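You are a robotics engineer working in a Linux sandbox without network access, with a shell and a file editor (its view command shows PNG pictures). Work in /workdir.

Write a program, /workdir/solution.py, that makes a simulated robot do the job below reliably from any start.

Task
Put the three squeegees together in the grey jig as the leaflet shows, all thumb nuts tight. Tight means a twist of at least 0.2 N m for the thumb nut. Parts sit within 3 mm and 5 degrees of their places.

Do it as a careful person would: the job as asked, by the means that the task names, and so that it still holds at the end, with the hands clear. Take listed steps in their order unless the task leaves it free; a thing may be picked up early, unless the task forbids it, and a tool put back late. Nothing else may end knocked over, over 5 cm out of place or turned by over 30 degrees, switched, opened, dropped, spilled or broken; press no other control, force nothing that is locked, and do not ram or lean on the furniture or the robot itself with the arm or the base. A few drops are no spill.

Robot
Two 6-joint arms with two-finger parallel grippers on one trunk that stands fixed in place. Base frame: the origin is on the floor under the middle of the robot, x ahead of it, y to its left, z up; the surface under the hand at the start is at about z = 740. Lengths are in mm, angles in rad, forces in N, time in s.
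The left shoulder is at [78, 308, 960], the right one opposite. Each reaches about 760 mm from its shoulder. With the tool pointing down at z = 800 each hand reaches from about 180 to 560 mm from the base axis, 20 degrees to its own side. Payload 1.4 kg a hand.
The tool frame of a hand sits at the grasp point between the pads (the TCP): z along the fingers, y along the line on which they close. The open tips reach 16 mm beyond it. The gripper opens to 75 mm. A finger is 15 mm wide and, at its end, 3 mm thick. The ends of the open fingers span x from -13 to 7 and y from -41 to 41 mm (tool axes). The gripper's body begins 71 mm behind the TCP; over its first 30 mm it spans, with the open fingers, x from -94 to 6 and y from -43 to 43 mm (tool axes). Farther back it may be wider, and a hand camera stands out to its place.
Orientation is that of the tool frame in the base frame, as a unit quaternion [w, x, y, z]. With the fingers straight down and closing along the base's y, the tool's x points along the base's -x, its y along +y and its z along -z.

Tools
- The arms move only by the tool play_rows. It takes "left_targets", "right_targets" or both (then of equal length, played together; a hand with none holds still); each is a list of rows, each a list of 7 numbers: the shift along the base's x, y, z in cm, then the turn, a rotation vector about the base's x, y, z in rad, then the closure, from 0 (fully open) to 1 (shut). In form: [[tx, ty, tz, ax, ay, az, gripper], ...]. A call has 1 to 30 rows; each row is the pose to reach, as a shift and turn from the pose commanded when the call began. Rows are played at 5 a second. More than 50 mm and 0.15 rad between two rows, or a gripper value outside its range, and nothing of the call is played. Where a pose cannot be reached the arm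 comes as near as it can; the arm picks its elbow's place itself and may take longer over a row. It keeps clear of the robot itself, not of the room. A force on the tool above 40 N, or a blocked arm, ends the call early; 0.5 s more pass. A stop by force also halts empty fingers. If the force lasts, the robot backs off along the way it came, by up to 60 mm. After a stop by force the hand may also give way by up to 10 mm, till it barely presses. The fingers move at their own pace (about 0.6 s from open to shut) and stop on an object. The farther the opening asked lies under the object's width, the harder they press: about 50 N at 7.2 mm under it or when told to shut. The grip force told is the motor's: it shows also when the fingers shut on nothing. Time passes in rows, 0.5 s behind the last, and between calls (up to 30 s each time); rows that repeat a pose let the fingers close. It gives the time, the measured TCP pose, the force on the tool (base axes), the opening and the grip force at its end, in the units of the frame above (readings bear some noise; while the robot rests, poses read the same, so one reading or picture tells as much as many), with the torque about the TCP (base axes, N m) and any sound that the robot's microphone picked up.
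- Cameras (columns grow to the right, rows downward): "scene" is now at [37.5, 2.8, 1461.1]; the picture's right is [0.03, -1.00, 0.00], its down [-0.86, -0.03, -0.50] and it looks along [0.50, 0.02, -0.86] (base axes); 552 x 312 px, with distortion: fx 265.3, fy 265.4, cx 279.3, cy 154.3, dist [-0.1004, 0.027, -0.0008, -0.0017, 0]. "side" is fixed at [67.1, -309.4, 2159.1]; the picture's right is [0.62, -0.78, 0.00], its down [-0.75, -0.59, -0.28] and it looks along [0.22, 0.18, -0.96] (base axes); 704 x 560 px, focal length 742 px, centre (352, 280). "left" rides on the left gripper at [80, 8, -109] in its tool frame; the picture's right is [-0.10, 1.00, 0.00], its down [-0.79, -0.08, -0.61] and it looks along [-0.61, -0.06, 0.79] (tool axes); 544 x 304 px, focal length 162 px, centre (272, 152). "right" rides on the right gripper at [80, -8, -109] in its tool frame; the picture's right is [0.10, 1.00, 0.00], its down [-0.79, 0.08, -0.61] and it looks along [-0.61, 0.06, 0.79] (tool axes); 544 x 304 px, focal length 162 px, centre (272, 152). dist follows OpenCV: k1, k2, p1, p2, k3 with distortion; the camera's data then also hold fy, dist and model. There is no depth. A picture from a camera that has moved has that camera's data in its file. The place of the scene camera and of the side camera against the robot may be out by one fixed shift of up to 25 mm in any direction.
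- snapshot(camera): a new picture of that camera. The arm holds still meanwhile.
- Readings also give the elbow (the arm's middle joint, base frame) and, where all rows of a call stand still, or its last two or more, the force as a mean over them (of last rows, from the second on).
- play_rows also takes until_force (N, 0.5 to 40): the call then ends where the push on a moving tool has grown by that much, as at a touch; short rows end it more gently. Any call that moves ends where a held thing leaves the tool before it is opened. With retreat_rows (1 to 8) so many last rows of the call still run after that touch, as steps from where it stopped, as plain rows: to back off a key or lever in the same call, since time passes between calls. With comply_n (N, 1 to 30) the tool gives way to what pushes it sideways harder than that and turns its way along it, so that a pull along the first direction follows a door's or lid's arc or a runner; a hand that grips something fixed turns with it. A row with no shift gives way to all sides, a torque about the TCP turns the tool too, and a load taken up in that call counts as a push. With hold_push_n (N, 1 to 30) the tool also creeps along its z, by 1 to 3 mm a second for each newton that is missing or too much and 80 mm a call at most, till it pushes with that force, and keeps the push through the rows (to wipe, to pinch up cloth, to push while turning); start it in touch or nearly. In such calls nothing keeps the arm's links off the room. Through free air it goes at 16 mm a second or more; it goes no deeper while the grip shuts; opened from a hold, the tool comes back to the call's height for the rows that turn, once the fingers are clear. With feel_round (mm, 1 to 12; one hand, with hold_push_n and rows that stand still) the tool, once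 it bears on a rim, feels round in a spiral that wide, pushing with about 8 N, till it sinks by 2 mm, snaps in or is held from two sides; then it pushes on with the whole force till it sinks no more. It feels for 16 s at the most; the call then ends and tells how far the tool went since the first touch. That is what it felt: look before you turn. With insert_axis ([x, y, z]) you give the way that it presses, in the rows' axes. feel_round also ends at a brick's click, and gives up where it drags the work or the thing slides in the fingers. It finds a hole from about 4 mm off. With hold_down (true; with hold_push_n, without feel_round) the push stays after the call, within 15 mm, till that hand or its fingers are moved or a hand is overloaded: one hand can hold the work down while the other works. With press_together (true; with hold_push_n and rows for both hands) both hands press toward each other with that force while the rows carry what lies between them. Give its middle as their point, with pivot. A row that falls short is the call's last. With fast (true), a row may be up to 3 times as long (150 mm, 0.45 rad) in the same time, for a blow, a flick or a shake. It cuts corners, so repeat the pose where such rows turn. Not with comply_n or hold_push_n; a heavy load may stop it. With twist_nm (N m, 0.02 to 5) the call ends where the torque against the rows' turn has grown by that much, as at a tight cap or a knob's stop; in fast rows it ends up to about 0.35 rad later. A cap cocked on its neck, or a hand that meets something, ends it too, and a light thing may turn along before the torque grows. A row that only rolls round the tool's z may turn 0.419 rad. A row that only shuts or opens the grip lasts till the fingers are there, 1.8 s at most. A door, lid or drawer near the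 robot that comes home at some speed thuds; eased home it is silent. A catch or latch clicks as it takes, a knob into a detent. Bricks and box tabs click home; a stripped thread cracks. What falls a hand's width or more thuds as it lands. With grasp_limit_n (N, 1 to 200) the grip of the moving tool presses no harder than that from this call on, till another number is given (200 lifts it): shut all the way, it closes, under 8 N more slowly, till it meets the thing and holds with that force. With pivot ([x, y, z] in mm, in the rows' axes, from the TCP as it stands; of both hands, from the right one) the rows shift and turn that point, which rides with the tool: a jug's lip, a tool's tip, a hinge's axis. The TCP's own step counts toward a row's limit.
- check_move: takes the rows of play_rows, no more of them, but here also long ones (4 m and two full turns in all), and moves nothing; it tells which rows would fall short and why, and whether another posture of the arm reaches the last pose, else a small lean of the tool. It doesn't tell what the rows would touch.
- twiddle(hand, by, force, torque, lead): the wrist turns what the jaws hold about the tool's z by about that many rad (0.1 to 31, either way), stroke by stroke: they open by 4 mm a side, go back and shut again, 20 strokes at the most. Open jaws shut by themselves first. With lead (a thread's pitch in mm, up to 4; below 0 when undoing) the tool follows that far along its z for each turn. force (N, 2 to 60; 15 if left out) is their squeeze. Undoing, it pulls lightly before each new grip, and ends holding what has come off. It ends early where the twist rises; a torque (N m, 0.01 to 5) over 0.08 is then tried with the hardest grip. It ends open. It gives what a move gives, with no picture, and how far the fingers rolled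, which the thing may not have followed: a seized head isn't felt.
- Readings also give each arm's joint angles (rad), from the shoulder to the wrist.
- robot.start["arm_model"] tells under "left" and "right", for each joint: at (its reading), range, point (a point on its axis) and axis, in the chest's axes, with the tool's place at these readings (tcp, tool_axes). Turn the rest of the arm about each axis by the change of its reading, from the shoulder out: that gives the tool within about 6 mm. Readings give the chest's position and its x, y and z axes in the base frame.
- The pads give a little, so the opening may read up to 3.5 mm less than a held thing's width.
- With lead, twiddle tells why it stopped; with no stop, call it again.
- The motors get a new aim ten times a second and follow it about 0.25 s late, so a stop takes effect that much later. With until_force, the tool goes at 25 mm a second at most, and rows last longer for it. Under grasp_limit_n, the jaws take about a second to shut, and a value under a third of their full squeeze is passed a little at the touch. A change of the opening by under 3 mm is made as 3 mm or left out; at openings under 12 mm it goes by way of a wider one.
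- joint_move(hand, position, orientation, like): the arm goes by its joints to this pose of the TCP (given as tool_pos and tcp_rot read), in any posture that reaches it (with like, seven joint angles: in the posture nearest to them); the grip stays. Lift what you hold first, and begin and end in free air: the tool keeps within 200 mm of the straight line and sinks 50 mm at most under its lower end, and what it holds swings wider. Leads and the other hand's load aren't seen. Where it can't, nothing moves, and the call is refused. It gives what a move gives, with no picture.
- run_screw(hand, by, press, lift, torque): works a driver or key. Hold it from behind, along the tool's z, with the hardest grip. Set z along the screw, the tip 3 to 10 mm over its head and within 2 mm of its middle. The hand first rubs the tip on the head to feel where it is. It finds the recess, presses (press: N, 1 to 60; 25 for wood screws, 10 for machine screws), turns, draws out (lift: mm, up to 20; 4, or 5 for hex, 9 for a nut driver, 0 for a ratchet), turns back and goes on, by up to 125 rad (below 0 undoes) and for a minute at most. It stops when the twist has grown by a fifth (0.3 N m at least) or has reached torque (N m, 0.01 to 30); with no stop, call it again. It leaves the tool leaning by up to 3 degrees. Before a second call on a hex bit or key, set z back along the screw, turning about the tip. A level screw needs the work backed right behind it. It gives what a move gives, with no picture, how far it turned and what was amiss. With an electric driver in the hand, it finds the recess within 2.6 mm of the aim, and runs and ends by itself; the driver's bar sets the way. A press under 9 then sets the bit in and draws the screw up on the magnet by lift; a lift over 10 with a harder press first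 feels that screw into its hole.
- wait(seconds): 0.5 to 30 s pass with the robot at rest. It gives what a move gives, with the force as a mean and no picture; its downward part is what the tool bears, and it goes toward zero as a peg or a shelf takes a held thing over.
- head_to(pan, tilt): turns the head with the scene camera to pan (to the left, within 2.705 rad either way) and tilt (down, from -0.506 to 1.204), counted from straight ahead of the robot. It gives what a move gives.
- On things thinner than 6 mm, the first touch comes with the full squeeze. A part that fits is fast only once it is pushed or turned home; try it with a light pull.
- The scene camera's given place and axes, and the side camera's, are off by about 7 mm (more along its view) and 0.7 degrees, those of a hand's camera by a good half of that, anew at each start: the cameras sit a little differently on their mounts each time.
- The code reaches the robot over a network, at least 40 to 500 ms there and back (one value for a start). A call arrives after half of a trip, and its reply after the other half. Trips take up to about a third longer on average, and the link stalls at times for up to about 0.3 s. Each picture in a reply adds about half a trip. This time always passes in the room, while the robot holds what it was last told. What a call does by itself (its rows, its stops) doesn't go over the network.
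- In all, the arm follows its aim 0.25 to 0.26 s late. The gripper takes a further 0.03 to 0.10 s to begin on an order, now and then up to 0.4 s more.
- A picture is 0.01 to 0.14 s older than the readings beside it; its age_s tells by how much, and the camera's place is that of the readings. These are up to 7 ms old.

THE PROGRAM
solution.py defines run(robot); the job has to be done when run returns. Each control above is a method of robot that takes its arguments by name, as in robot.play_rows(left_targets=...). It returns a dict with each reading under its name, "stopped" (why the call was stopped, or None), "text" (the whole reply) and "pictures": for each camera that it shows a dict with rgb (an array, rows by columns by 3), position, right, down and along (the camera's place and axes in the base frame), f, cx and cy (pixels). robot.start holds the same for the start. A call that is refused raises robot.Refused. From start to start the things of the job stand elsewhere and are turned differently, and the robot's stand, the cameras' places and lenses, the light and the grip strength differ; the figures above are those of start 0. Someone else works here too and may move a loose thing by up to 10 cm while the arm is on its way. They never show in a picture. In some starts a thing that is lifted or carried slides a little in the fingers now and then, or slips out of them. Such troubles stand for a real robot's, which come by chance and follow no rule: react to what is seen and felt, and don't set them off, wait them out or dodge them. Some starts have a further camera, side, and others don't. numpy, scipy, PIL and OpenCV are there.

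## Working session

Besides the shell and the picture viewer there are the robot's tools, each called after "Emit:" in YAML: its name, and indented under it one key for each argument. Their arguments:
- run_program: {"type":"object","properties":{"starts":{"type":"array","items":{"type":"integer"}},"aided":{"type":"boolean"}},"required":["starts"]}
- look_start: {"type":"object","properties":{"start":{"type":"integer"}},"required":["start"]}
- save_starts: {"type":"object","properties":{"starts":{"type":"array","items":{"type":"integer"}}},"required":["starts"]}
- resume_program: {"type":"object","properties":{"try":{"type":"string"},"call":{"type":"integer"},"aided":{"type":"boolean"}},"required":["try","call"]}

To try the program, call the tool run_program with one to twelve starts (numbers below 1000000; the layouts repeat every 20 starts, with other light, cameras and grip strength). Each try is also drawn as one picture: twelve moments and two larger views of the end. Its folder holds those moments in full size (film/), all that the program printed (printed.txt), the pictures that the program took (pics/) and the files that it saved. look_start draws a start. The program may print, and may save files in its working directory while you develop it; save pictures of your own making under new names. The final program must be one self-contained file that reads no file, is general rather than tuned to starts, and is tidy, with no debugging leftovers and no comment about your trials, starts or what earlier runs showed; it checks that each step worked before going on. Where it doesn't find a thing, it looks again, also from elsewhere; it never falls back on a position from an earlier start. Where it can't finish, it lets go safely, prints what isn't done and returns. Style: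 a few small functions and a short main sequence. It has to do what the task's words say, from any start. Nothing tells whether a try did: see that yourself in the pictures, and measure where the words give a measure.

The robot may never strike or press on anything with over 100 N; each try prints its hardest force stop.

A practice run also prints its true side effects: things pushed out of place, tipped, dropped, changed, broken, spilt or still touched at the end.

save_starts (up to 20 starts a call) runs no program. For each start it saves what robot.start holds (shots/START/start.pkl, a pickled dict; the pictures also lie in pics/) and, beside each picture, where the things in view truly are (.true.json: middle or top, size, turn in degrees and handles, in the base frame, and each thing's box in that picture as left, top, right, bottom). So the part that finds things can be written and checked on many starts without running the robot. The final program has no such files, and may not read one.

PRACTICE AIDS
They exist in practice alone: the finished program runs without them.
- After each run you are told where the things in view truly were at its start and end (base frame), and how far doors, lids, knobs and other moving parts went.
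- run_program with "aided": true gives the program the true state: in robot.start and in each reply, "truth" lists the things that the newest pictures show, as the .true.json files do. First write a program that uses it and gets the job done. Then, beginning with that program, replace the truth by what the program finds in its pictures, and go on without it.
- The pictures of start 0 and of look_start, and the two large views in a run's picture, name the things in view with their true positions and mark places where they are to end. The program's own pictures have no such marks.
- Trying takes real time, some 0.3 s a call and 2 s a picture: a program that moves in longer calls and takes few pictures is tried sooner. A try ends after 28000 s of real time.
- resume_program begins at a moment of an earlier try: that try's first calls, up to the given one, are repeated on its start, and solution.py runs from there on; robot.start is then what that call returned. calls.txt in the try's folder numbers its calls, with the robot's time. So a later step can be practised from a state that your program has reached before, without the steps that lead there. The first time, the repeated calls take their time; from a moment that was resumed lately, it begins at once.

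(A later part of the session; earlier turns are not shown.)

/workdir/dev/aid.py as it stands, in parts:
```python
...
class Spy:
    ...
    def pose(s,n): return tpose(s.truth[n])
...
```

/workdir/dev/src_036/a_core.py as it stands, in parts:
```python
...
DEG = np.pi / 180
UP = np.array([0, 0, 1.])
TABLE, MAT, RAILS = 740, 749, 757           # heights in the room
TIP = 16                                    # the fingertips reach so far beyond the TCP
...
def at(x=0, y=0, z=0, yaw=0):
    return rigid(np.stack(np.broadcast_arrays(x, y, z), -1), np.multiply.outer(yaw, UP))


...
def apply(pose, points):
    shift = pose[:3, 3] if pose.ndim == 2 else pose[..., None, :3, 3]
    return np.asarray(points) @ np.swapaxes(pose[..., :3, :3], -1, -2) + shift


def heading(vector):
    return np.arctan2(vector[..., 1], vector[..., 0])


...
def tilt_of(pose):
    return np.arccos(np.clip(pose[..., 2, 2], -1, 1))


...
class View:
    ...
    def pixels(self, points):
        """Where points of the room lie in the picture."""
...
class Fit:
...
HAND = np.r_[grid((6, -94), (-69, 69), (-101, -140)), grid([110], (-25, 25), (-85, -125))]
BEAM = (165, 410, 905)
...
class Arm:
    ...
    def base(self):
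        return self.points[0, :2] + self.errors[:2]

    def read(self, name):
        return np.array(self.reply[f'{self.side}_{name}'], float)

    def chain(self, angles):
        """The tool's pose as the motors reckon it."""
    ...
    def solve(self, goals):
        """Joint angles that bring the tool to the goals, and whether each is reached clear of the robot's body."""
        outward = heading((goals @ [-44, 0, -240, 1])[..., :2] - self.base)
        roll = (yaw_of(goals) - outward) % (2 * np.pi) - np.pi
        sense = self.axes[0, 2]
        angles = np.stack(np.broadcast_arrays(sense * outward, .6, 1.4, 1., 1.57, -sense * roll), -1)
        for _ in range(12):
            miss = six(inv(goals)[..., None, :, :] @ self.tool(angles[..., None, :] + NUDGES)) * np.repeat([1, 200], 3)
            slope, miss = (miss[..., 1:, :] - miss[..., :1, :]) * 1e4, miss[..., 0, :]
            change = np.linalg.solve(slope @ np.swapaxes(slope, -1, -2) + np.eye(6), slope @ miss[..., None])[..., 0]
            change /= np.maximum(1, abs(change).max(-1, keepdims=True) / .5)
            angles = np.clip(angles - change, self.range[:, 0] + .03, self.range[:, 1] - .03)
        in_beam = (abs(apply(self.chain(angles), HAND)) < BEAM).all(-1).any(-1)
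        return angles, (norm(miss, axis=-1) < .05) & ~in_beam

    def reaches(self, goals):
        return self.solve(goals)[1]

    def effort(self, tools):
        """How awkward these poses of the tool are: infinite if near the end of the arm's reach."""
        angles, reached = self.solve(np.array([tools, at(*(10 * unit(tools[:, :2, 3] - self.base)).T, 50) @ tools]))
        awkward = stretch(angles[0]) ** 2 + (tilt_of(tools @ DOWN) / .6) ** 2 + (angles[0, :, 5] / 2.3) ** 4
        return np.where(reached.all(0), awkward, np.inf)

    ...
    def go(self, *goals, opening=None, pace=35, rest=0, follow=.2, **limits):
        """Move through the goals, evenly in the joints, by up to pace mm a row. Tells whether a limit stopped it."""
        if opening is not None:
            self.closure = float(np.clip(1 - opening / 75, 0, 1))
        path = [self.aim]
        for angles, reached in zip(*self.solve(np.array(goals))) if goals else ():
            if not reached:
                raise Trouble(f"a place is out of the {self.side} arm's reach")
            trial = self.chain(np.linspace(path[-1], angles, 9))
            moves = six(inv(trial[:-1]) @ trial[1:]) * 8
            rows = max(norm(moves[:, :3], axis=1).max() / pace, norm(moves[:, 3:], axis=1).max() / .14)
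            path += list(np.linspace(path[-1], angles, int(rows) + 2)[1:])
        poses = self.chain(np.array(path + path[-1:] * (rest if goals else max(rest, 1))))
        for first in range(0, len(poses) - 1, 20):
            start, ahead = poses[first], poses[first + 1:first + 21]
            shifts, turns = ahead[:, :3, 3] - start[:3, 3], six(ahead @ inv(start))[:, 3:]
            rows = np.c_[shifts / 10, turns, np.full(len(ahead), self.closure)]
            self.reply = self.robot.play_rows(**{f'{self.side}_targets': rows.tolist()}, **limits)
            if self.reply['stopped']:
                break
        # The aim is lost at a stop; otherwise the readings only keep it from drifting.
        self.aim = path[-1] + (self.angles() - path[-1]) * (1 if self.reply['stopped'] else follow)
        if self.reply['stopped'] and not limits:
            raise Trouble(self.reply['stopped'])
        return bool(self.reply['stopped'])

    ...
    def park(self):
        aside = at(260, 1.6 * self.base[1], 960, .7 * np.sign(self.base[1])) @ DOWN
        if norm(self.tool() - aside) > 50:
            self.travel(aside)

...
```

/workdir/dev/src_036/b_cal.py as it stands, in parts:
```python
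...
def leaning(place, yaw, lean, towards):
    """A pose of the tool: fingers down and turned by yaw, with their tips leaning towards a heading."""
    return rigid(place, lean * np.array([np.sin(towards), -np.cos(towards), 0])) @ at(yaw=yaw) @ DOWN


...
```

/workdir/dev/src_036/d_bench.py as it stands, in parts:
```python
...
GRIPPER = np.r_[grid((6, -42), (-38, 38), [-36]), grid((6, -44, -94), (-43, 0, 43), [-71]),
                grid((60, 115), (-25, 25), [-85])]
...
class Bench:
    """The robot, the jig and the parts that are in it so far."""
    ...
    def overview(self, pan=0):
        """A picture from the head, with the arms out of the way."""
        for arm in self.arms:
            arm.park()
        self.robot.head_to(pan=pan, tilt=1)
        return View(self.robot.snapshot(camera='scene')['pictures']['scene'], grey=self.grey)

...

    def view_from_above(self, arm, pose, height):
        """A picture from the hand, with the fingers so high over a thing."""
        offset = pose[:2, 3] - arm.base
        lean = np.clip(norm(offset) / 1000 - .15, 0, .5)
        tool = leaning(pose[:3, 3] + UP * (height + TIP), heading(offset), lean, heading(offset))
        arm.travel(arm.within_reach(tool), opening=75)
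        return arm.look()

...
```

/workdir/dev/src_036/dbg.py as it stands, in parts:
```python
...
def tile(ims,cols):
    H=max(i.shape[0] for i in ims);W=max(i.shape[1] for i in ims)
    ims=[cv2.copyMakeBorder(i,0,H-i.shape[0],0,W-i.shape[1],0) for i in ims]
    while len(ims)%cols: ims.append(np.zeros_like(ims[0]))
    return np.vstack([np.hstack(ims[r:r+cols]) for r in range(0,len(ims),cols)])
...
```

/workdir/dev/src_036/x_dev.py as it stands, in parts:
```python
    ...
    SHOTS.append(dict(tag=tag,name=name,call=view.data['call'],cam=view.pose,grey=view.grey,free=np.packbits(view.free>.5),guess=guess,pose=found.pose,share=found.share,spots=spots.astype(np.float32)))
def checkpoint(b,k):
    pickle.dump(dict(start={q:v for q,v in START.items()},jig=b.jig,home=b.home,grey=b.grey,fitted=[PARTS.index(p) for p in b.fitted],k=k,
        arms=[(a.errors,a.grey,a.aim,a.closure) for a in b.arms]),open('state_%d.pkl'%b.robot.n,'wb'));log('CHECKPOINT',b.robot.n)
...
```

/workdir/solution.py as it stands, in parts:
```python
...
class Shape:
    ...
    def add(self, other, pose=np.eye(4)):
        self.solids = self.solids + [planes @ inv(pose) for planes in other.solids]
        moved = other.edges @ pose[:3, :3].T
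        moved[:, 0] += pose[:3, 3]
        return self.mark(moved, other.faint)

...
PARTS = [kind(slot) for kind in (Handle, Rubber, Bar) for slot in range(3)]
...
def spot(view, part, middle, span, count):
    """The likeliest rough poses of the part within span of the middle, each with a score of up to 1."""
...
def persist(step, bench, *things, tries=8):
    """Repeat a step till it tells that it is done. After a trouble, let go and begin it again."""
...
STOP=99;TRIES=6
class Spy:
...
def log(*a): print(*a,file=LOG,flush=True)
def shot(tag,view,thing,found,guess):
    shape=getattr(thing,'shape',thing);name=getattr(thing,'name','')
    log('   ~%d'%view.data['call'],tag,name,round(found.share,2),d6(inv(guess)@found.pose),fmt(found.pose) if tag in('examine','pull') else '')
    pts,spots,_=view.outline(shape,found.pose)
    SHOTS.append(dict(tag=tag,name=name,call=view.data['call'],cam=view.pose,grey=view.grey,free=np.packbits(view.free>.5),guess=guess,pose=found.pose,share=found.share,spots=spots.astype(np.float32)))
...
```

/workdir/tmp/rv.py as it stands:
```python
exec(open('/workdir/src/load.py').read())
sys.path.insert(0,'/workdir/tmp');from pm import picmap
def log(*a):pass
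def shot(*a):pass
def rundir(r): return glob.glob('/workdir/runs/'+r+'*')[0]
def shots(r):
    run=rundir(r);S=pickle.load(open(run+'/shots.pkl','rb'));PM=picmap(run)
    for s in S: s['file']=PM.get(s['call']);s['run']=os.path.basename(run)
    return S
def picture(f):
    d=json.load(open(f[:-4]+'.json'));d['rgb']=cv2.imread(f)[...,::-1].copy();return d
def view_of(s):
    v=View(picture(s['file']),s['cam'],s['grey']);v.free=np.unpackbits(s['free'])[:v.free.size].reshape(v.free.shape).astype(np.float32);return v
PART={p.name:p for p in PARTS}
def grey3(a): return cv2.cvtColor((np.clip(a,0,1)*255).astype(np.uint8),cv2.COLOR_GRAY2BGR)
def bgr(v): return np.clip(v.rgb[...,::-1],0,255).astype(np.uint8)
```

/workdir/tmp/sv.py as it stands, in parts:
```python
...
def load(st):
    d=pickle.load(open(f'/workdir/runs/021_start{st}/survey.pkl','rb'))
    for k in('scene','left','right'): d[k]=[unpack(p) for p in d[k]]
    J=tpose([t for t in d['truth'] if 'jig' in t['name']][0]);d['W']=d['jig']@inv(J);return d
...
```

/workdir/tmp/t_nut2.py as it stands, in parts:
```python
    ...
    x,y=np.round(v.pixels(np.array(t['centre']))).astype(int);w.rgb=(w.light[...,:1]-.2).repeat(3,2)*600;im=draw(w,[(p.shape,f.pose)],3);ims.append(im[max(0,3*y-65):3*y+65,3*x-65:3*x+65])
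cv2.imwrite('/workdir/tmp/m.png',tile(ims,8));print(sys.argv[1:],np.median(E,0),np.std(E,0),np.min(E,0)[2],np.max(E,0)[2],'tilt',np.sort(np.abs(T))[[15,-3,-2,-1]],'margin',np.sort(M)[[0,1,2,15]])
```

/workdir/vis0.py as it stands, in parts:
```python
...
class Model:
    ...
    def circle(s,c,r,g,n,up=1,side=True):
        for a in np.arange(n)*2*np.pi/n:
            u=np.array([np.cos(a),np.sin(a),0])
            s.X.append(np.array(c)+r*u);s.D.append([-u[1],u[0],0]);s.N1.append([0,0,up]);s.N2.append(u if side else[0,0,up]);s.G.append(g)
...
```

View /workdir/runs/036_start200/film.png

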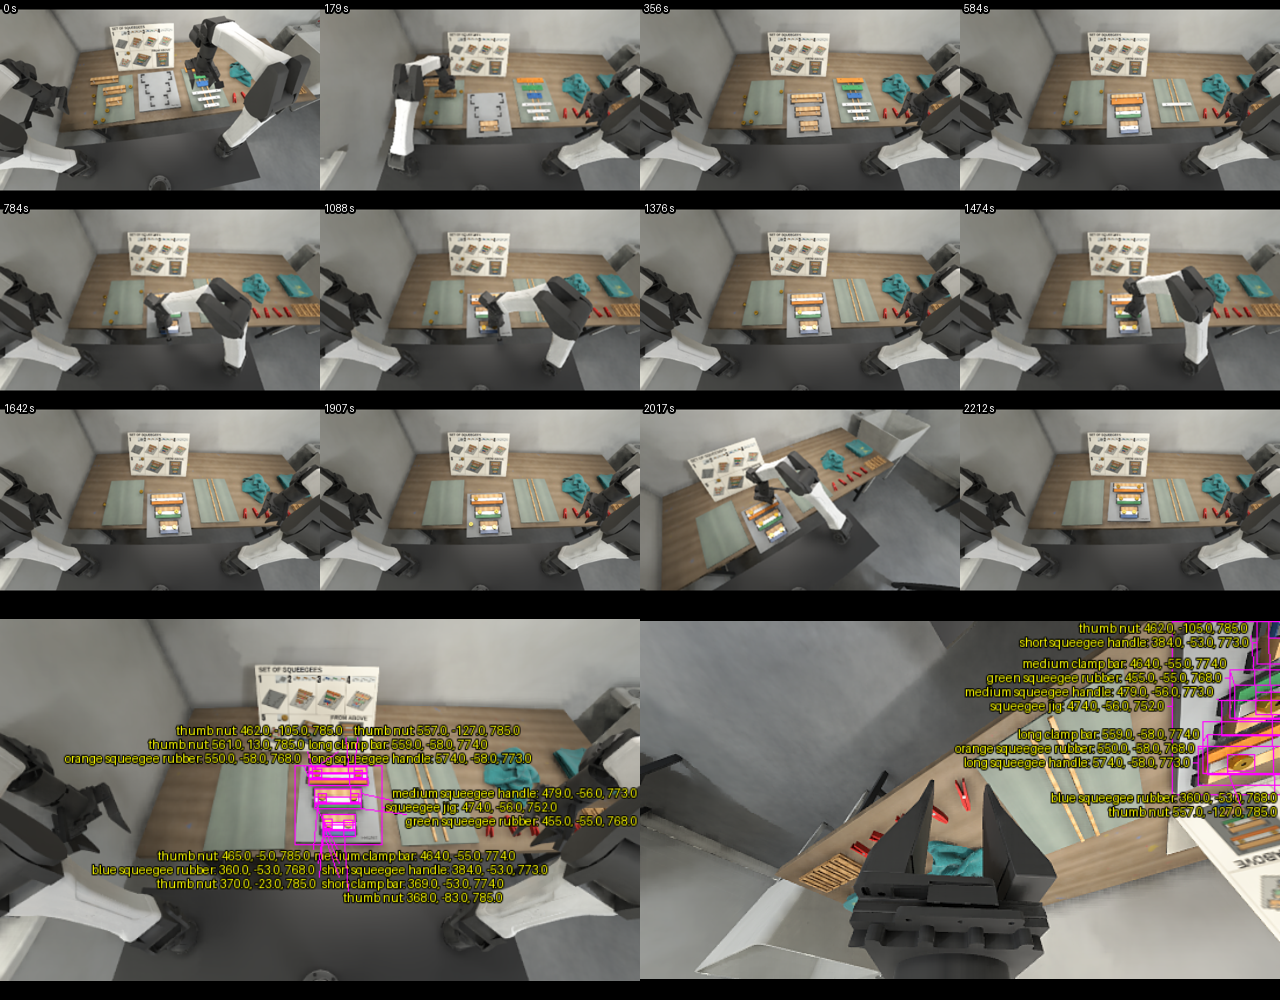

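```bash
cd /workdir && cat src/load.py; cat > tmp/t_reach.py <<'E'
exec(open('/workdir/tmp/rv.py').read())
class R: start=pickle.load(open('/workdir/shots/0/start.pkl','rb'))
b=Bench(R());b.jig=at(375,0,740,-np.pi/2);a=b.arms[0]
print(a.base,a.range/DEG,a.points)
rs=np.arange(400,760,2.)
for name,yaw in (('roll0',0),('roll90',90),('roll-90',-90),('roll45',45)):
  out=[]
  for lean in (0,10,20,25,30,35,40,45,50,55,60):
    T=np.array([leaning((a.base[0]+r,a.base[1],0),yaw*DEG,lean*DEG,0) for r in rs]);T=at(z=762)@T@at(z=-TIP)
    ok=a.reaches(T);e=np.isfinite(a.effort(T));low=apply(T[0],np.r_[GRIPPER,HAND])[:,2].min()
    out.append('%d:%d/%d(z%d)'%(lean,rs[ok].max() if ok.any() else 0,rs[e].max() if e.any() else 0,low))
  print(name,*out)
E
python3 tmp/t_reach.py
```

```text
import glob as _g
for _f in sorted(_g.glob('/workdir/src/[a-e]_*.py'))+['/workdir/src/dbg.py']: exec(compile(open(_f).read(),_f,'exec'))
[ 60.2 300.2] [[-148.    173.  ]
 [ -88.    118.  ]
 [  22.92  175.  ]
 [ -88.     88.  ]
 [   2.    178.  ]
 [-118.    118.  ]] [[  60.2  300.2  919.1]
 [  78.6  308.1  960. ]
 [ 102.3  318.2 1222.7]
 [ 333.2  417.3 1199.7]
 [ 369.9  433.  1125.9]
 [ 333.6  417.8 1090.4]]
roll0 0:486/468(z814) 10:530/512(z812) 20:576/558(z808) 25:598/580(z804) 30:620/604(z791) 35:642/626(z778) 40:664/648(z765) 45:682/668(z752) 50:700/688(z738) 55:718/706(z725) 60:732/722(z712)
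roll90 0:528/510(z814) 10:572/554(z806) 20:618/600(z797) 25:638/622(z793) 30:658/644(z788) 35:678/664(z782) 40:696/684(z777) 45:712/702(z771) 50:726/718(z766) 55:738/732(z760) 60:748/742(z755)
roll-90 0:528/510(z814) 10:572/554(z806) 20:616/600(z797) 25:638/622(z793) 30:658/644(z788) 35:678/664(z782) 40:696/684(z777) 45:712/702(z771) 50:726/718(z766) 55:738/732(z760) 60:748/742(z755)
roll45 0:498/480(z814) 10:542/524(z807) 20:588/570(z800) 25:610/592(z795) 30:632/616(z791) 35:652/638(z786) 40:672/658(z775) 45:692/678(z763) 50:708/696(z751) 55:724/714(z738) 60:736/728(z726)
```

```bash
cd /workdir && cat > tmp/t_nuts.py <<'E'
exec(open('/workdir/tmp/rv.py').read())
ims=[]
for r in sys.argv[1:]:
  for s in shots(r):
    if s['tag']=='examine' and 'nut' in s['name'] and tilt_of(s['pose'])>15*DEG and s['share']>.5 and s['pose'][1,3]>100:
        v=view_of(s);c=np.round(v.pixels(apply(s['pose'],[0,0,9]))).astype(int);R=30;k=4
        im=cv2.copyMakeBorder(bgr(v),R,R,R,R,0)[c[1]:c[1]+2*R,c[0]:c[0]+2*R];im=cv2.resize(im,None,fx=k,fy=k,interpolation=cv2.INTER_CUBIC)
        for p in s['spots']: cv2.circle(im,tuple(np.round((p-c+R+.5)*k).astype(int)),1,(0,0,255),-1)
        cv2.putText(im,'%s %d t%d z%d'%(r[-3:],s['call'],tilt_of(s['pose'])/DEG,apply(s['pose'],[0,0,8])[2]),(2,12),0,.45,(255,255,255));ims.append(im)
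cv2.imwrite('/workdir/tmp/m.png',tile(ims[:24],6));print(len(ims))
E
python3 tmp/t_nuts.py 036_start200 036_start202 036_start203 036_start204 036_start207 036_start208
```

```text
15
```

View /workdir/tmp/m.png

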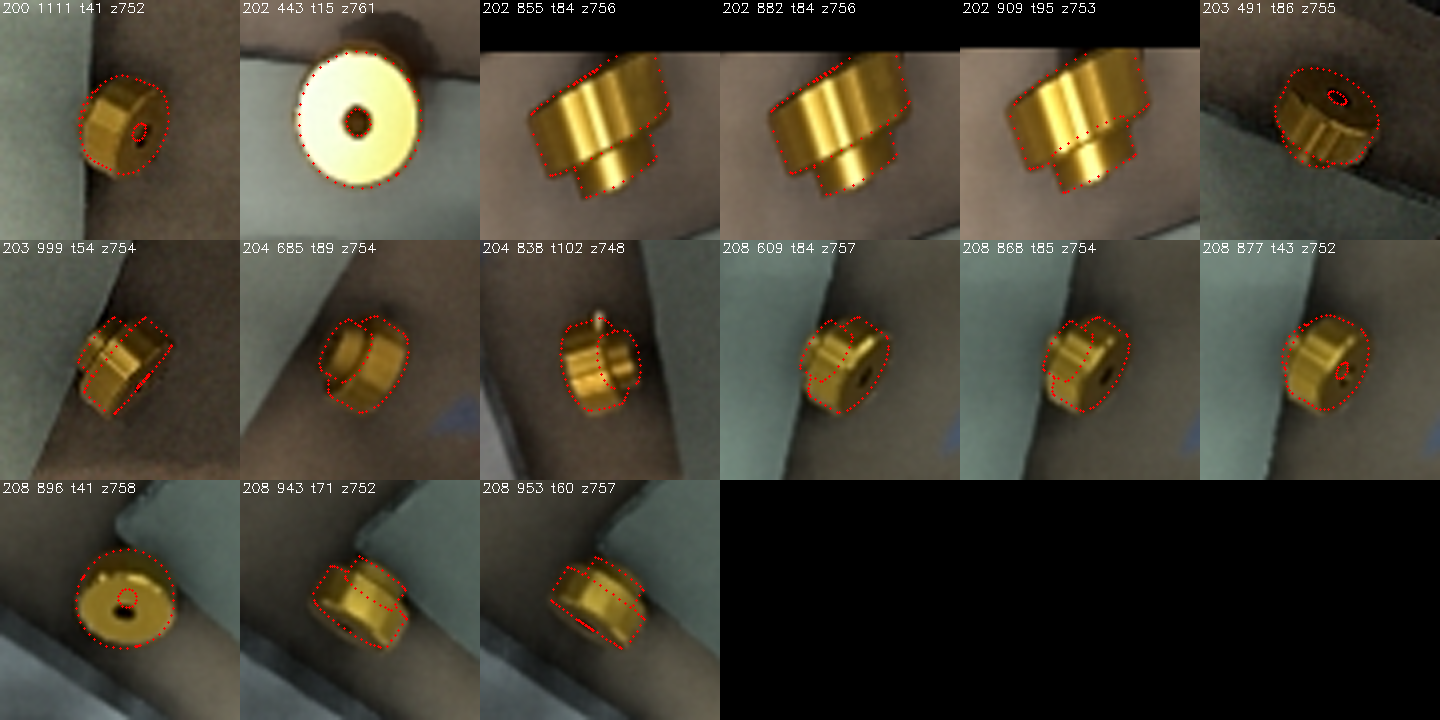

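```bash
cd /workdir && python3 - <<'E'
import re
p='src/a_core.py';s=open(p).read()
s=s.replace('''"""Joint angles that bring the tool to the goals, and whether each is reached clear of the robot's body."""''','''"""Joint angles that bring the tool to the goals, and by how much each is missed or lies in the robot's body."""''')
s=s.replace('''        in_beam = (abs(apply(self.chain(angles), HAND)) < BEAM).all(-1).any(-1)
        return angles, (norm(miss, axis=-1) < .05) & ~in_beam

    def reaches(self, goals):
        return self.solve(goals)[1]
''','''        in_beam = (BEAM - abs(apply(self.chain(angles), HAND))).min(-1).max(-1)
        return angles, np.maximum(norm(miss, axis=-1), in_beam)

    def reaches(self, goals):
        return self.solve(goals)[1] < .05
''')
s=s.replace("angles, reached = self.solve(np.array([tools,","angles, miss = self.solve(np.array([tools,").replace("np.where(reached.all(0), awkward","np.where(miss.max(0) < .05, awkward")
s=s.replace('''        for angles, reached in zip(*self.solve(np.array(goals))) if goals else ():
            if not reached:''','''        for angles, miss in zip(*self.solve(np.array(goals))) if goals else ():
            if miss > 8:''')
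s=s.replace('''            rows = max(norm(moves[:, :3], axis=1).max() / pace, norm(moves[:, 3:], axis=1).max() / .14)
''','''            turns = *norm(moves[:, 3:], axis=1), *abs(angles - path[-1])
            rows = max(norm(moves[:, :3], axis=1).max() / pace, max(turns) / .14)
''')
open(p,'w').write(s)
p='src/d_bench.py';s=open(p).read()
s=s.replace('''    def view_from_above(self, arm, pose, height):''','''    def view_from_above(self, arm, pose, height, roll=0):''')
s=s.replace('''        lean = np.clip(norm(offset) / 1000 - .15, 0, .5)
        tool = leaning(pose[:3, 3] + UP * (height + TIP), heading(offset), lean, heading(offset))''','''        lean = np.interp(norm(offset), (140, 300, 650), (-.35, .15, .5))
        tool = leaning(pose[:3, 3] + UP * (height + TIP), heading(offset) + roll, lean, heading(offset))''')
open(p,'w').write(s)
E
cat > src/x_nutviews.py <<'E'
def run(robot):
    b=Bench(Spy(robot));arm=b.arms[0];nut=PARTS[-1]
    persist(prepare_arm,b,arm)
    for k,(rough,score) in enumerate(spot(b.overview(),nut,np.array([450,0,MAT]),(310,620),6)):
        try:
            for roll in (-55,0,55):
                v=b.view_from_above(arm,rough,45,roll*DEG)
                shot('nut%d'%k,v,nut,Fit(rough,None,None,np.ones(1,bool)),rough)
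        except Trouble as e: log('TROUBLE',e)
    pickle.dump(SHOTS,open('shots.pkl','wb'));arm.park()
E
cat > dev.sh <<'E'
#!/bin/bash
cd /workdir; (cat src/[a-e]_*.py src/dbg.py; echo 'RESUME=None;SKIP=();STOP=99;TRIES=4;EXTRA=0'; echo "$2"; cat src/x_$1.py) > solution.py; python3 -m py_compile solution.py
E
chmod +x dev.sh; ./dev.sh nutviews
```

```text
(no output)
```

Emit:
run_program:
  starts: [202,203,204,208,209,210,211,218]

```text
start 202: the program crashed; ended at 0 s after 0 calls; force stops 0; side effects: none; picture: runs/037_start202/film.png
truly, at the start (base frame, mm): squeegee jig middle [400.0, 100.0, 752.0], turned -90.0 degrees; long squeegee handle middle [579.0, 451.0, 766.0], turned 95.0 degrees; orange squeegee rubber middle [533.0, -181.0, 760.0], turned -90.0 degrees; long clamp bar middle [330.0, -183.0, 759.0], turned -90.0 degrees; medium squeegee handle middle [463.0, 424.0, 766.0], turned -98.0 degrees; green squeegee rubber middle [465.0, -182.0, 760.0], turned -90.0 degrees; medium clamp bar middle [280.0, -183.0, 759.0], turned -90.0 degrees; short squeegee handle middle [372.0, 432.0, 766.0], turned 97.0 degrees; blue squeegee rubber middle [397.0, -182.0, 760.0], turned -90.0 degrees; short clamp bar middle [230.0, -184.0, 759.0], turned -90.0 degrees; thumb nut middle [473.0, 288.0, 757.0], turned -94.0 degrees; thumb nut middle [232.0, 328.0, 757.0], turned 39.0 degrees; thumb nut middle [375.0, 348.0, 757.0], turned 149.0 degrees; thumb nut middle [363.0, 516.0, 757.0], turned -178.0 degrees; thumb nut middle [203.0, 273.0, 753.0], turned -84.0 degrees; thumb nut middle [301.0, 288.0, 757.0], turned -85.0 degrees
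truly, at the end (base frame, mm): squeegee jig middle [400.0, 100.0, 752.0], turned -90.0 degrees; long squeegee handle middle [579.0, 451.0, 766.0], turned 95.0 degrees; orange squeegee rubber middle [533.0, -181.0, 760.0], turned -90.0 degrees; long clamp bar middle [330.0, -183.0, 759.0], turned -90.0 degrees; medium squeegee handle middle [463.0, 424.0, 766.0], turned -98.0 degrees; green squeegee rubber middle [465.0, -182.0, 760.0], turned -90.0 degrees; medium clamp bar middle [280.0, -183.0, 759.0], turned -90.0 degrees; short squeegee handle middle [372.0, 432.0, 766.0], turned 97.0 degrees; blue squeegee rubber middle [397.0, -182.0, 760.0], turned -90.0 degrees; short clamp bar middle [230.0, -184.0, 759.0], turned -90.0 degrees; thumb nut middle [473.0, 288.0, 757.0], turned -94.0 degrees; thumb nut middle [232.0, 328.0, 757.0], turned 39.0 degrees; thumb nut middle [375.0, 348.0, 757.0], turned 149.0 degrees; thumb nut middle [363.0, 516.0, 757.0], turned -178.0 degrees; thumb nut middle [203.0, 273.0, 753.0], turned -84.0 degrees; thumb nut middle [301.0, 288.0, 757.0], turned -85.0 degrees
Traceback (most recent call last):
  File "solution.py", line 1234, in run
    b=Bench(Spy(robot));arm=b.arms[0];nut=PARTS[-1]
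            ^^^
NameError: name 'Spy' is not defined

start 203: the program crashed; ended at 0 s after 0 calls; force stops 0; side effects: none; picture: runs/037_start203/film.png
truly, at the start (base frame, mm): squeegee jig middle [500.0, 100.0, 752.0], turned -90.0 degrees; long squeegee handle middle [662.0, 469.0, 766.0], turned -90.0 degrees; orange squeegee rubber middle [633.0, -184.0, 760.0], turned -91.0 degrees; long clamp bar middle [431.0, -179.0, 759.0], turned -91.0 degrees; medium squeegee handle middle [542.0, 388.0, 766.0], turned -91.0 degrees; green squeegee rubber middle [565.0, -183.0, 760.0], turned -91.0 degrees; medium clamp bar middle [381.0, -178.0, 759.0], turned -91.0 degrees; short squeegee handle middle [455.0, 389.0, 766.0], turned -91.0 degrees; blue squeegee rubber middle [497.0, -181.0, 760.0], turned -91.0 degrees; short clamp bar middle [331.0, -177.0, 759.0], turned -91.0 degrees; thumb nut middle [307.0, 465.0, 753.0], turned -91.0 degrees; thumb nut middle [421.0, 287.0, 757.0], turned -28.0 degrees; thumb nut middle [584.0, 520.0, 752.0], turned -178.0 degrees; thumb nut middle [505.0, 511.0, 757.0], turned -25.0 degrees; thumb nut middle [421.0, 511.0, 757.0], turned 80.0 degrees; thumb nut middle [336.0, 332.0, 757.0], turned -81.0 degrees
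truly, at the end (base frame, mm): squeegee jig middle [500.0, 100.0, 752.0], turned -90.0 degrees; long squeegee handle middle [662.0, 469.0, 766.0], turned -90.0 degrees; orange squeegee rubber middle [633.0, -184.0, 760.0], turned -91.0 degrees; long clamp bar middle [431.0, -179.0, 759.0], turned -91.0 degrees; medium squeegee handle middle [542.0, 388.0, 766.0], turned -91.0 degrees; green squeegee rubber middle [565.0, -183.0, 760.0], turned -91.0 degrees; medium clamp bar middle [381.0, -178.0, 759.0], turned -91.0 degrees; short squeegee handle middle [455.0, 389.0, 766.0], turned -91.0 degrees; blue squeegee rubber middle [497.0, -181.0, 760.0], turned -91.0 degrees; short clamp bar middle [331.0, -177.0, 759.0], turned -91.0 degrees; thumb nut middle [307.0, 465.0, 753.0], turned -91.0 degrees; thumb nut middle [421.0, 287.0, 757.0], turned -28.0 degrees; thumb nut middle [584.0, 520.0, 752.0], turned -178.0 degrees; thumb nut middle [505.0, 511.0, 757.0], turned -25.0 degrees; thumb nut middle [421.0, 511.0, 757.0], turned 80.0 degrees; thumb nut middle [336.0, 332.0, 757.0], turned -81.0 degrees
Traceback (most recent call last):
  File "solution.py", line 1234, in run
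    b=Bench(Spy(robot));arm=b.arms[0];nut=PARTS[-1]
            ^^^
NameError: name 'Spy' is not defined

start 204: the program crashed; ended at 0 s after 0 calls; force stops 0; side effects: none; picture: runs/037_start204/film.png
truly, at the start (base frame, mm): squeegee jig middle [500.0, 100.0, 752.0], turned -90.0 degrees; long squeegee handle middle [635.0, 395.0, 766.0], turned -90.0 degrees; orange squeegee rubber middle [634.0, -226.0, 760.0], turned -88.0 degrees; long clamp bar middle [431.0, -233.0, 759.0], turned -88.0 degrees; medium squeegee handle middle [548.0, 395.0, 766.0], turned -90.0 degrees; green squeegee rubber middle [566.0, -228.0, 760.0], turned -88.0 degrees; medium clamp bar middle [381.0, -235.0, 759.0], turned -88.0 degrees; short squeegee handle middle [425.0, 374.0, 766.0], turned 95.0 degrees; blue squeegee rubber middle [498.0, -231.0, 760.0], turned -88.0 degrees; short clamp bar middle [331.0, -237.0, 759.0], turned -88.0 degrees; thumb nut middle [429.0, 504.0, 757.0], turned -34.0 degrees; thumb nut middle [556.0, 283.0, 757.0], turned 118.0 degrees; thumb nut middle [479.0, 530.0, 750.0], turned 40.0 degrees; thumb nut middle [416.0, 255.0, 753.0], turned -173.0 degrees; thumb nut middle [329.0, 274.0, 757.0], turned 90.0 degrees; thumb nut middle [377.0, 534.0, 753.0], turned -3.0 degrees
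truly, at the end (base frame, mm): squeegee jig middle [500.0, 100.0, 752.0], turned -90.0 degrees; long squeegee handle middle [635.0, 395.0, 766.0], turned -90.0 degrees; orange squeegee rubber middle [634.0, -226.0, 760.0], turned -88.0 degrees; long clamp bar middle [431.0, -233.0, 759.0], turned -88.0 degrees; medium squeegee handle middle [548.0, 395.0, 766.0], turned -90.0 degrees; green squeegee rubber middle [566.0, -228.0, 760.0], turned -88.0 degrees; medium clamp bar middle [381.0, -235.0, 759.0], turned -88.0 degrees; short squeegee handle middle [425.0, 374.0, 766.0], turned 95.0 degrees; blue squeegee rubber middle [498.0, -231.0, 760.0], turned -88.0 degrees; short clamp bar middle [331.0, -237.0, 759.0], turned -88.0 degrees; thumb nut middle [429.0, 504.0, 757.0], turned -34.0 degrees; thumb nut middle [556.0, 283.0, 757.0], turned 118.0 degrees; thumb nut middle [479.0, 530.0, 750.0], turned 40.0 degrees; thumb nut middle [416.0, 255.0, 753.0], turned -173.0 degrees; thumb nut middle [329.0, 274.0, 757.0], turned 90.0 degrees; thumb nut middle [377.0, 534.0, 753.0], turned -3.0 degrees
Traceback (most recent call last):
  File "solution.py", line 1234, in run
    b=Bench(Spy(robot));arm=b.arms[0];nut=PARTS[-1]
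            ^^^
NameError: name 'Spy' is not defined

start 208: the program crashed; ended at 0 s after 0 calls; force stops 0; side effects: none; picture: runs/037_start208/film.png
truly, at the start (base frame, mm): squeegee jig middle [450.0, -50.0, 752.0], turned -90.0 degrees; long squeegee handle middle [584.0, 249.0, 766.0], turned -90.0 degrees; orange squeegee rubber middle [598.0, -363.0, 760.0], turned -91.0 degrees; long clamp bar middle [395.0, -361.0, 759.0], turned -91.0 degrees; medium squeegee handle middle [494.0, 355.0, 766.0], turned 99.0 degrees; green squeegee rubber middle [530.0, -363.0, 760.0], turned -91.0 degrees; medium clamp bar middle [345.0, -361.0, 759.0], turned -91.0 degrees; short squeegee handle middle [410.0, 248.0, 766.0], turned -90.0 degrees; blue squeegee rubber middle [462.0, -362.0, 760.0], turned -91.0 degrees; short clamp bar middle [295.0, -361.0, 759.0], turned -91.0 degrees; thumb nut middle [290.0, 113.0, 750.0], turned -122.0 degrees; thumb nut middle [314.0, 380.0, 752.0], turned -32.0 degrees; thumb nut middle [292.0, 323.0, 757.0], turned -83.0 degrees; thumb nut middle [499.0, 140.0, 757.0], turned -19.0 degrees; thumb nut middle [301.0, 261.0, 757.0], turned 105.0 degrees; thumb nut middle [339.0, 184.0, 757.0], turned -57.0 degrees
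truly, at the end (base frame, mm): squeegee jig middle [450.0, -50.0, 752.0], turned -90.0 degrees; long squeegee handle middle [584.0, 249.0, 766.0], turned -90.0 degrees; orange squeegee rubber middle [598.0, -363.0, 760.0], turned -91.0 degrees; long clamp bar middle [395.0, -361.0, 759.0], turned -91.0 degrees; medium squeegee handle middle [494.0, 355.0, 766.0], turned 99.0 degrees; green squeegee rubber middle [530.0, -363.0, 760.0], turned -91.0 degrees; medium clamp bar middle [345.0, -361.0, 759.0], turned -91.0 degrees; short squeegee handle middle [410.0, 248.0, 766.0], turned -90.0 degrees; blue squeegee rubber middle [462.0, -362.0, 760.0], turned -91.0 degrees; short clamp bar middle [295.0, -361.0, 759.0], turned -91.0 degrees; thumb nut middle [290.0, 113.0, 750.0], turned -122.0 degrees; thumb nut middle [314.0, 380.0, 752.0], turned -32.0 degrees; thumb nut middle [292.0, 323.0, 757.0], turned -83.0 degrees; thumb nut middle [499.0, 140.0, 757.0], turned -19.0 degrees; thumb nut middle [301.0, 261.0, 757.0], turned 105.0 degrees; thumb nut middle [339.0, 184.0, 757.0], turned -57.0 degrees
Traceback (most recent call last):
  File "solution.py", line 1234, in run
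    b=Bench(Spy(robot));arm=b.arms[0];nut=PARTS[-1]
            ^^^
NameError: name 'Spy' is not defined

start 209: the program crashed; ended at 0 s after 0 calls; force stops 0; side effects: none; picture: runs/037_start209/film.png
truly, at the start (base frame, mm): squeegee jig middle [400.0, 0.0, 752.0], turned -90.0 degrees; long squeegee handle middle [548.0, 328.0, 766.0], turned -87.0 degrees; orange squeegee rubber middle [544.0, -301.0, 760.0], turned -90.0 degrees; long clamp bar middle [341.0, -301.0, 759.0], turned -90.0 degrees; medium squeegee handle middle [448.0, 299.0, 766.0], turned -87.0 degrees; green squeegee rubber middle [476.0, -301.0, 760.0], turned -90.0 degrees; medium clamp bar middle [291.0, -301.0, 759.0], turned -90.0 degrees; short squeegee handle middle [361.0, 294.0, 766.0], turned -87.0 degrees; blue squeegee rubber middle [408.0, -301.0, 760.0], turned -90.0 degrees; short clamp bar middle [241.0, -301.0, 759.0], turned -90.0 degrees; thumb nut middle [308.0, 209.0, 757.0], turned -73.0 degrees; thumb nut middle [209.0, 402.0, 751.0], turned -26.0 degrees; thumb nut middle [407.0, 432.0, 750.0], turned 36.0 degrees; thumb nut middle [389.0, 209.0, 757.0], turned -154.0 degrees; thumb nut middle [209.0, 330.0, 753.0], turned -86.0 degrees; thumb nut middle [221.0, 216.0, 752.0], turned -24.0 degrees
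truly, at the end (base frame, mm): squeegee jig middle [400.0, 0.0, 752.0], turned -90.0 degrees; long squeegee handle middle [548.0, 328.0, 766.0], turned -87.0 degrees; orange squeegee rubber middle [544.0, -301.0, 760.0], turned -90.0 degrees; long clamp bar middle [341.0, -301.0, 759.0], turned -90.0 degrees; medium squeegee handle middle [448.0, 299.0, 766.0], turned -87.0 degrees; green squeegee rubber middle [476.0, -301.0, 760.0], turned -90.0 degrees; medium clamp bar middle [291.0, -301.0, 759.0], turned -90.0 degrees; short squeegee handle middle [361.0, 294.0, 766.0], turned -87.0 degrees; blue squeegee rubber middle [408.0, -301.0, 760.0], turned -90.0 degrees; short clamp bar middle [241.0, -301.0, 759.0], turned -90.0 degrees; thumb nut middle [308.0, 209.0, 757.0], turned -73.0 degrees; thumb nut middle [209.0, 402.0, 751.0], turned -26.0 degrees; thumb nut middle [407.0, 432.0, 750.0], turned 36.0 degrees; thumb nut middle [389.0, 209.0, 757.0], turned -154.0 degrees; thumb nut middle [209.0, 330.0, 753.0], turned -86.0 degrees; thumb nut middle [221.0, 216.0, 752.0], turned -24.0 degrees
Traceback (most recent call last):
  File "solution.py", line 1234, in run
    b=Bench(Spy(robot));arm=b.arms[0];nut=PARTS[-1]
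            ^^^
NameError: name 'Spy' is not defined

start 210: the program crashed; ended at 0 s after 0 calls; force stops 0; side effects: none; picture: runs/037_start210/film.png
truly, at the start (base frame, mm): squeegee jig middle [500.0, 50.0, 752.0], turned -90.0 degrees; long squeegee handle middle [634.0, 415.0, 766.0], turned -87.0 degrees; orange squeegee rubber middle [655.0, -234.0, 760.0], turned -90.0 degrees; long clamp bar middle [452.0, -232.0, 759.0], turned -90.0 degrees; medium squeegee handle middle [547.0, 410.0, 766.0], turned -87.0 degrees; green squeegee rubber middle [587.0, -233.0, 760.0], turned -90.0 degrees; medium clamp bar middle [402.0, -232.0, 759.0], turned -90.0 degrees; short squeegee handle middle [460.0, 405.0, 766.0], turned -87.0 degrees; blue squeegee rubber middle [519.0, -233.0, 760.0], turned -90.0 degrees; short clamp bar middle [352.0, -232.0, 759.0], turned -90.0 degrees; thumb nut middle [484.0, 225.0, 748.0], turned -67.0 degrees; thumb nut middle [458.0, 294.0, 757.0], turned -64.0 degrees; thumb nut middle [386.0, 340.0, 757.0], turned 44.0 degrees; thumb nut middle [322.0, 289.0, 752.0], turned 133.0 degrees; thumb nut middle [585.0, 305.0, 757.0], turned -86.0 degrees; thumb nut middle [331.0, 452.0, 757.0], turned -123.0 degrees
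truly, at the end (base frame, mm): squeegee jig middle [500.0, 50.0, 752.0], turned -90.0 degrees; long squeegee handle middle [634.0, 415.0, 766.0], turned -87.0 degrees; orange squeegee rubber middle [655.0, -234.0, 760.0], turned -90.0 degrees; long clamp bar middle [452.0, -232.0, 759.0], turned -90.0 degrees; medium squeegee handle middle [547.0, 410.0, 766.0], turned -87.0 degrees; green squeegee rubber middle [587.0, -233.0, 760.0], turned -90.0 degrees; medium clamp bar middle [402.0, -232.0, 759.0], turned -90.0 degrees; short squeegee handle middle [460.0, 405.0, 766.0], turned -87.0 degrees; blue squeegee rubber middle [519.0, -233.0, 760.0], turned -90.0 degrees; short clamp bar middle [352.0, -232.0, 759.0], turned -90.0 degrees; thumb nut middle [484.0, 225.0, 748.0], turned -67.0 degrees; thumb nut middle [458.0, 294.0, 757.0], turned -64.0 degrees; thumb nut middle [386.0, 340.0, 757.0], turned 44.0 degrees; thumb nut middle [322.0, 289.0, 752.0], turned 133.0 degrees; thumb nut middle [585.0, 305.0, 757.0], turned -86.0 degrees; thumb nut middle [331.0, 452.0, 757.0], turned -123.0 degrees
Traceback (most recent call last):
  File "solution.py", line 1234, in run
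    b=Bench(Spy(robot));arm=b.arms[0];nut=PARTS[-1]
            ^^^
NameError: name 'Spy' is not defined

start 211: the program crashed; ended at 0 s after 0 calls; force stops 0; side effects: none; picture: runs/037_start211/film.png
truly, at the start (base frame, mm): squeegee jig middle [500.0, 100.0, 752.0], turned -90.0 degrees; long squeegee handle middle [671.0, 477.0, 766.0], turned 100.0 degrees; orange squeegee rubber middle [639.0, -196.0, 760.0], turned -90.0 degrees; long clamp bar middle [436.0, -195.0, 759.0], turned -90.0 degrees; medium squeegee handle middle [539.0, 405.0, 766.0], turned -92.0 degrees; green squeegee rubber middle [571.0, -196.0, 760.0], turned -90.0 degrees; medium clamp bar middle [386.0, -194.0, 759.0], turned -90.0 degrees; short squeegee handle middle [367.0, 392.0, 766.0], turned -106.0 degrees; blue squeegee rubber middle [503.0, -195.0, 760.0], turned -90.0 degrees; short clamp bar middle [336.0, -194.0, 759.0], turned -90.0 degrees; thumb nut middle [448.0, 260.0, 748.0], turned 17.0 degrees; thumb nut middle [371.0, 520.0, 757.0], turned 94.0 degrees; thumb nut middle [512.0, 267.0, 753.0], turned 177.0 degrees; thumb nut middle [438.0, 518.0, 757.0], turned -96.0 degrees; thumb nut middle [331.0, 289.0, 757.0], turned 62.0 degrees; thumb nut middle [607.0, 319.0, 757.0], turned -91.0 degrees
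truly, at the end (base frame, mm): squeegee jig middle [500.0, 100.0, 752.0], turned -90.0 degrees; long squeegee handle middle [671.0, 477.0, 766.0], turned 100.0 degrees; orange squeegee rubber middle [639.0, -196.0, 760.0], turned -90.0 degrees; long clamp bar middle [436.0, -195.0, 759.0], turned -90.0 degrees; medium squeegee handle middle [539.0, 405.0, 766.0], turned -92.0 degrees; green squeegee rubber middle [571.0, -196.0, 760.0], turned -90.0 degrees; medium clamp bar middle [386.0, -194.0, 759.0], turned -90.0 degrees; short squeegee handle middle [367.0, 392.0, 766.0], turned -106.0 degrees; blue squeegee rubber middle [503.0, -195.0, 760.0], turned -90.0 degrees; short clamp bar middle [336.0, -194.0, 759.0], turned -90.0 degrees; thumb nut middle [448.0, 260.0, 748.0], turned 17.0 degrees; thumb nut middle [371.0, 520.0, 757.0], turned 94.0 degrees; thumb nut middle [512.0, 267.0, 753.0], turned 177.0 degrees; thumb nut middle [438.0, 518.0, 757.0], turned -96.0 degrees; thumb nut middle [331.0, 289.0, 757.0], turned 62.0 degrees; thumb nut middle [607.0, 319.0, 757.0], turned -91.0 degrees
Traceback (most recent call last):
  File "solution.py", line 1234, in run
    b=Bench(Spy(robot));arm=b.arms[0];nut=PARTS[-1]
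            ^^^
NameError: name 'Spy' is not defined

start 218: the program crashed; ended at 0 s after 0 calls; force stops 0; side effects: none; picture: runs/037_start218/film.png
truly, at the start (base frame, mm): squeegee jig middle [450.0, -50.0, 752.0], turned -90.0 degrees; long squeegee handle middle [639.0, 297.0, 763.0], turned 93.0 degrees; orange squeegee rubber middle [584.0, -338.0, 760.0], turned -93.0 degrees; long clamp bar middle [382.0, -327.0, 759.0], turned -93.0 degrees; medium squeegee handle middle [498.0, 245.0, 766.0], turned -90.0 degrees; green squeegee rubber middle [516.0, -334.0, 760.0], turned -93.0 degrees; medium clamp bar middle [332.0, -324.0, 759.0], turned -93.0 degrees; short squeegee handle middle [411.0, 245.0, 766.0], turned -90.0 degrees; blue squeegee rubber middle [448.0, -331.0, 760.0], turned -93.0 degrees; short clamp bar middle [282.0, -322.0, 759.0], turned -93.0 degrees; thumb nut middle [477.0, 356.0, 757.0], turned -171.0 degrees; thumb nut middle [430.0, 328.0, 757.0], turned 71.0 degrees; thumb nut middle [266.0, 202.0, 752.0], turned 149.0 degrees; thumb nut middle [376.0, 361.0, 757.0], turned -8.0 degrees; thumb nut middle [297.0, 315.0, 757.0], turned -172.0 degrees; thumb nut middle [314.0, 390.0, 753.0], turned 180.0 degrees
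truly, at the end (base frame, mm): squeegee jig middle [450.0, -50.0, 752.0], turned -90.0 degrees; long squeegee handle middle [639.0, 297.0, 763.0], turned 93.0 degrees; orange squeegee rubber middle [584.0, -338.0, 760.0], turned -93.0 degrees; long clamp bar middle [382.0, -327.0, 759.0], turned -93.0 degrees; medium squeegee handle middle [498.0, 245.0, 766.0], turned -90.0 degrees; green squeegee rubber middle [516.0, -334.0, 760.0], turned -93.0 degrees; medium clamp bar middle [332.0, -324.0, 759.0], turned -93.0 degrees; short squeegee handle middle [411.0, 245.0, 766.0], turned -90.0 degrees; blue squeegee rubber middle [448.0, -331.0, 760.0], turned -93.0 degrees; short clamp bar middle [282.0, -322.0, 759.0], turned -93.0 degrees; thumb nut middle [477.0, 356.0, 757.0], turned -171.0 degrees; thumb nut middle [430.0, 328.0, 757.0], turned 71.0 degrees; thumb nut middle [266.0, 202.0, 752.0], turned 149.0 degrees; thumb nut middle [376.0, 361.0, 757.0], turned -8.0 degrees; thumb nut middle [297.0, 315.0, 757.0], turned -172.0 degrees; thumb nut middle [314.0, 390.0, 753.0], turned 180.0 degrees
Traceback (most recent call last):
  File "solution.py", line 1234, in run
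    b=Bench(Spy(robot));arm=b.arms[0];nut=PARTS[-1]
            ^^^
NameError: name 'Spy' is not defined
```

```bash
cd /workdir && python3 - <<'E'
s=open('src/x_dev.py').read();i=s.index('def checkpoint')
open('src/spy.py','w').write(s[:i]);open('src/x_dev.py','w').write(s[i:])
E
cat > tmp/names.py <<'E'
import ast,builtins,dis,sys,types
code=compile(open(sys.argv[1]).read(),'s','exec');have=set(dir(builtins));need={}
def walk(c,top):
    for i in dis.get_instructions(c):
        if i.opname=='STORE_GLOBAL' or (top and i.opname=='STORE_NAME'): have.add(i.argval)
        if i.opname=='LOAD_GLOBAL': need[i.argval]=c.co_name
    for k in c.co_consts:
        if isinstance(k,types.CodeType): walk(k,False)
walk(code,True);bad={k:v for k,v in need.items() if k not in have}
print('UNDEFINED',bad) if bad else print('names ok')
E
cat > dev.sh <<'E'
#!/bin/bash
cd /workdir; (cat src/[a-e]_*.py src/dbg.py src/spy.py; echo 'RESUME=None;SKIP=();STOP=99;TRIES=6;EXTRA=0'; echo "$2"; cat src/x_$1.py) > solution.py; python3 tmp/names.py solution.py
E
cat > build.sh <<'E'
#!/bin/bash
# the final file
cd /workdir; cat src/[a-f]_*.py | grep -v '#D$' > solution.py; python3 tmp/names.py solution.py
E
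./dev.sh nutviews
```

```text
names ok
```

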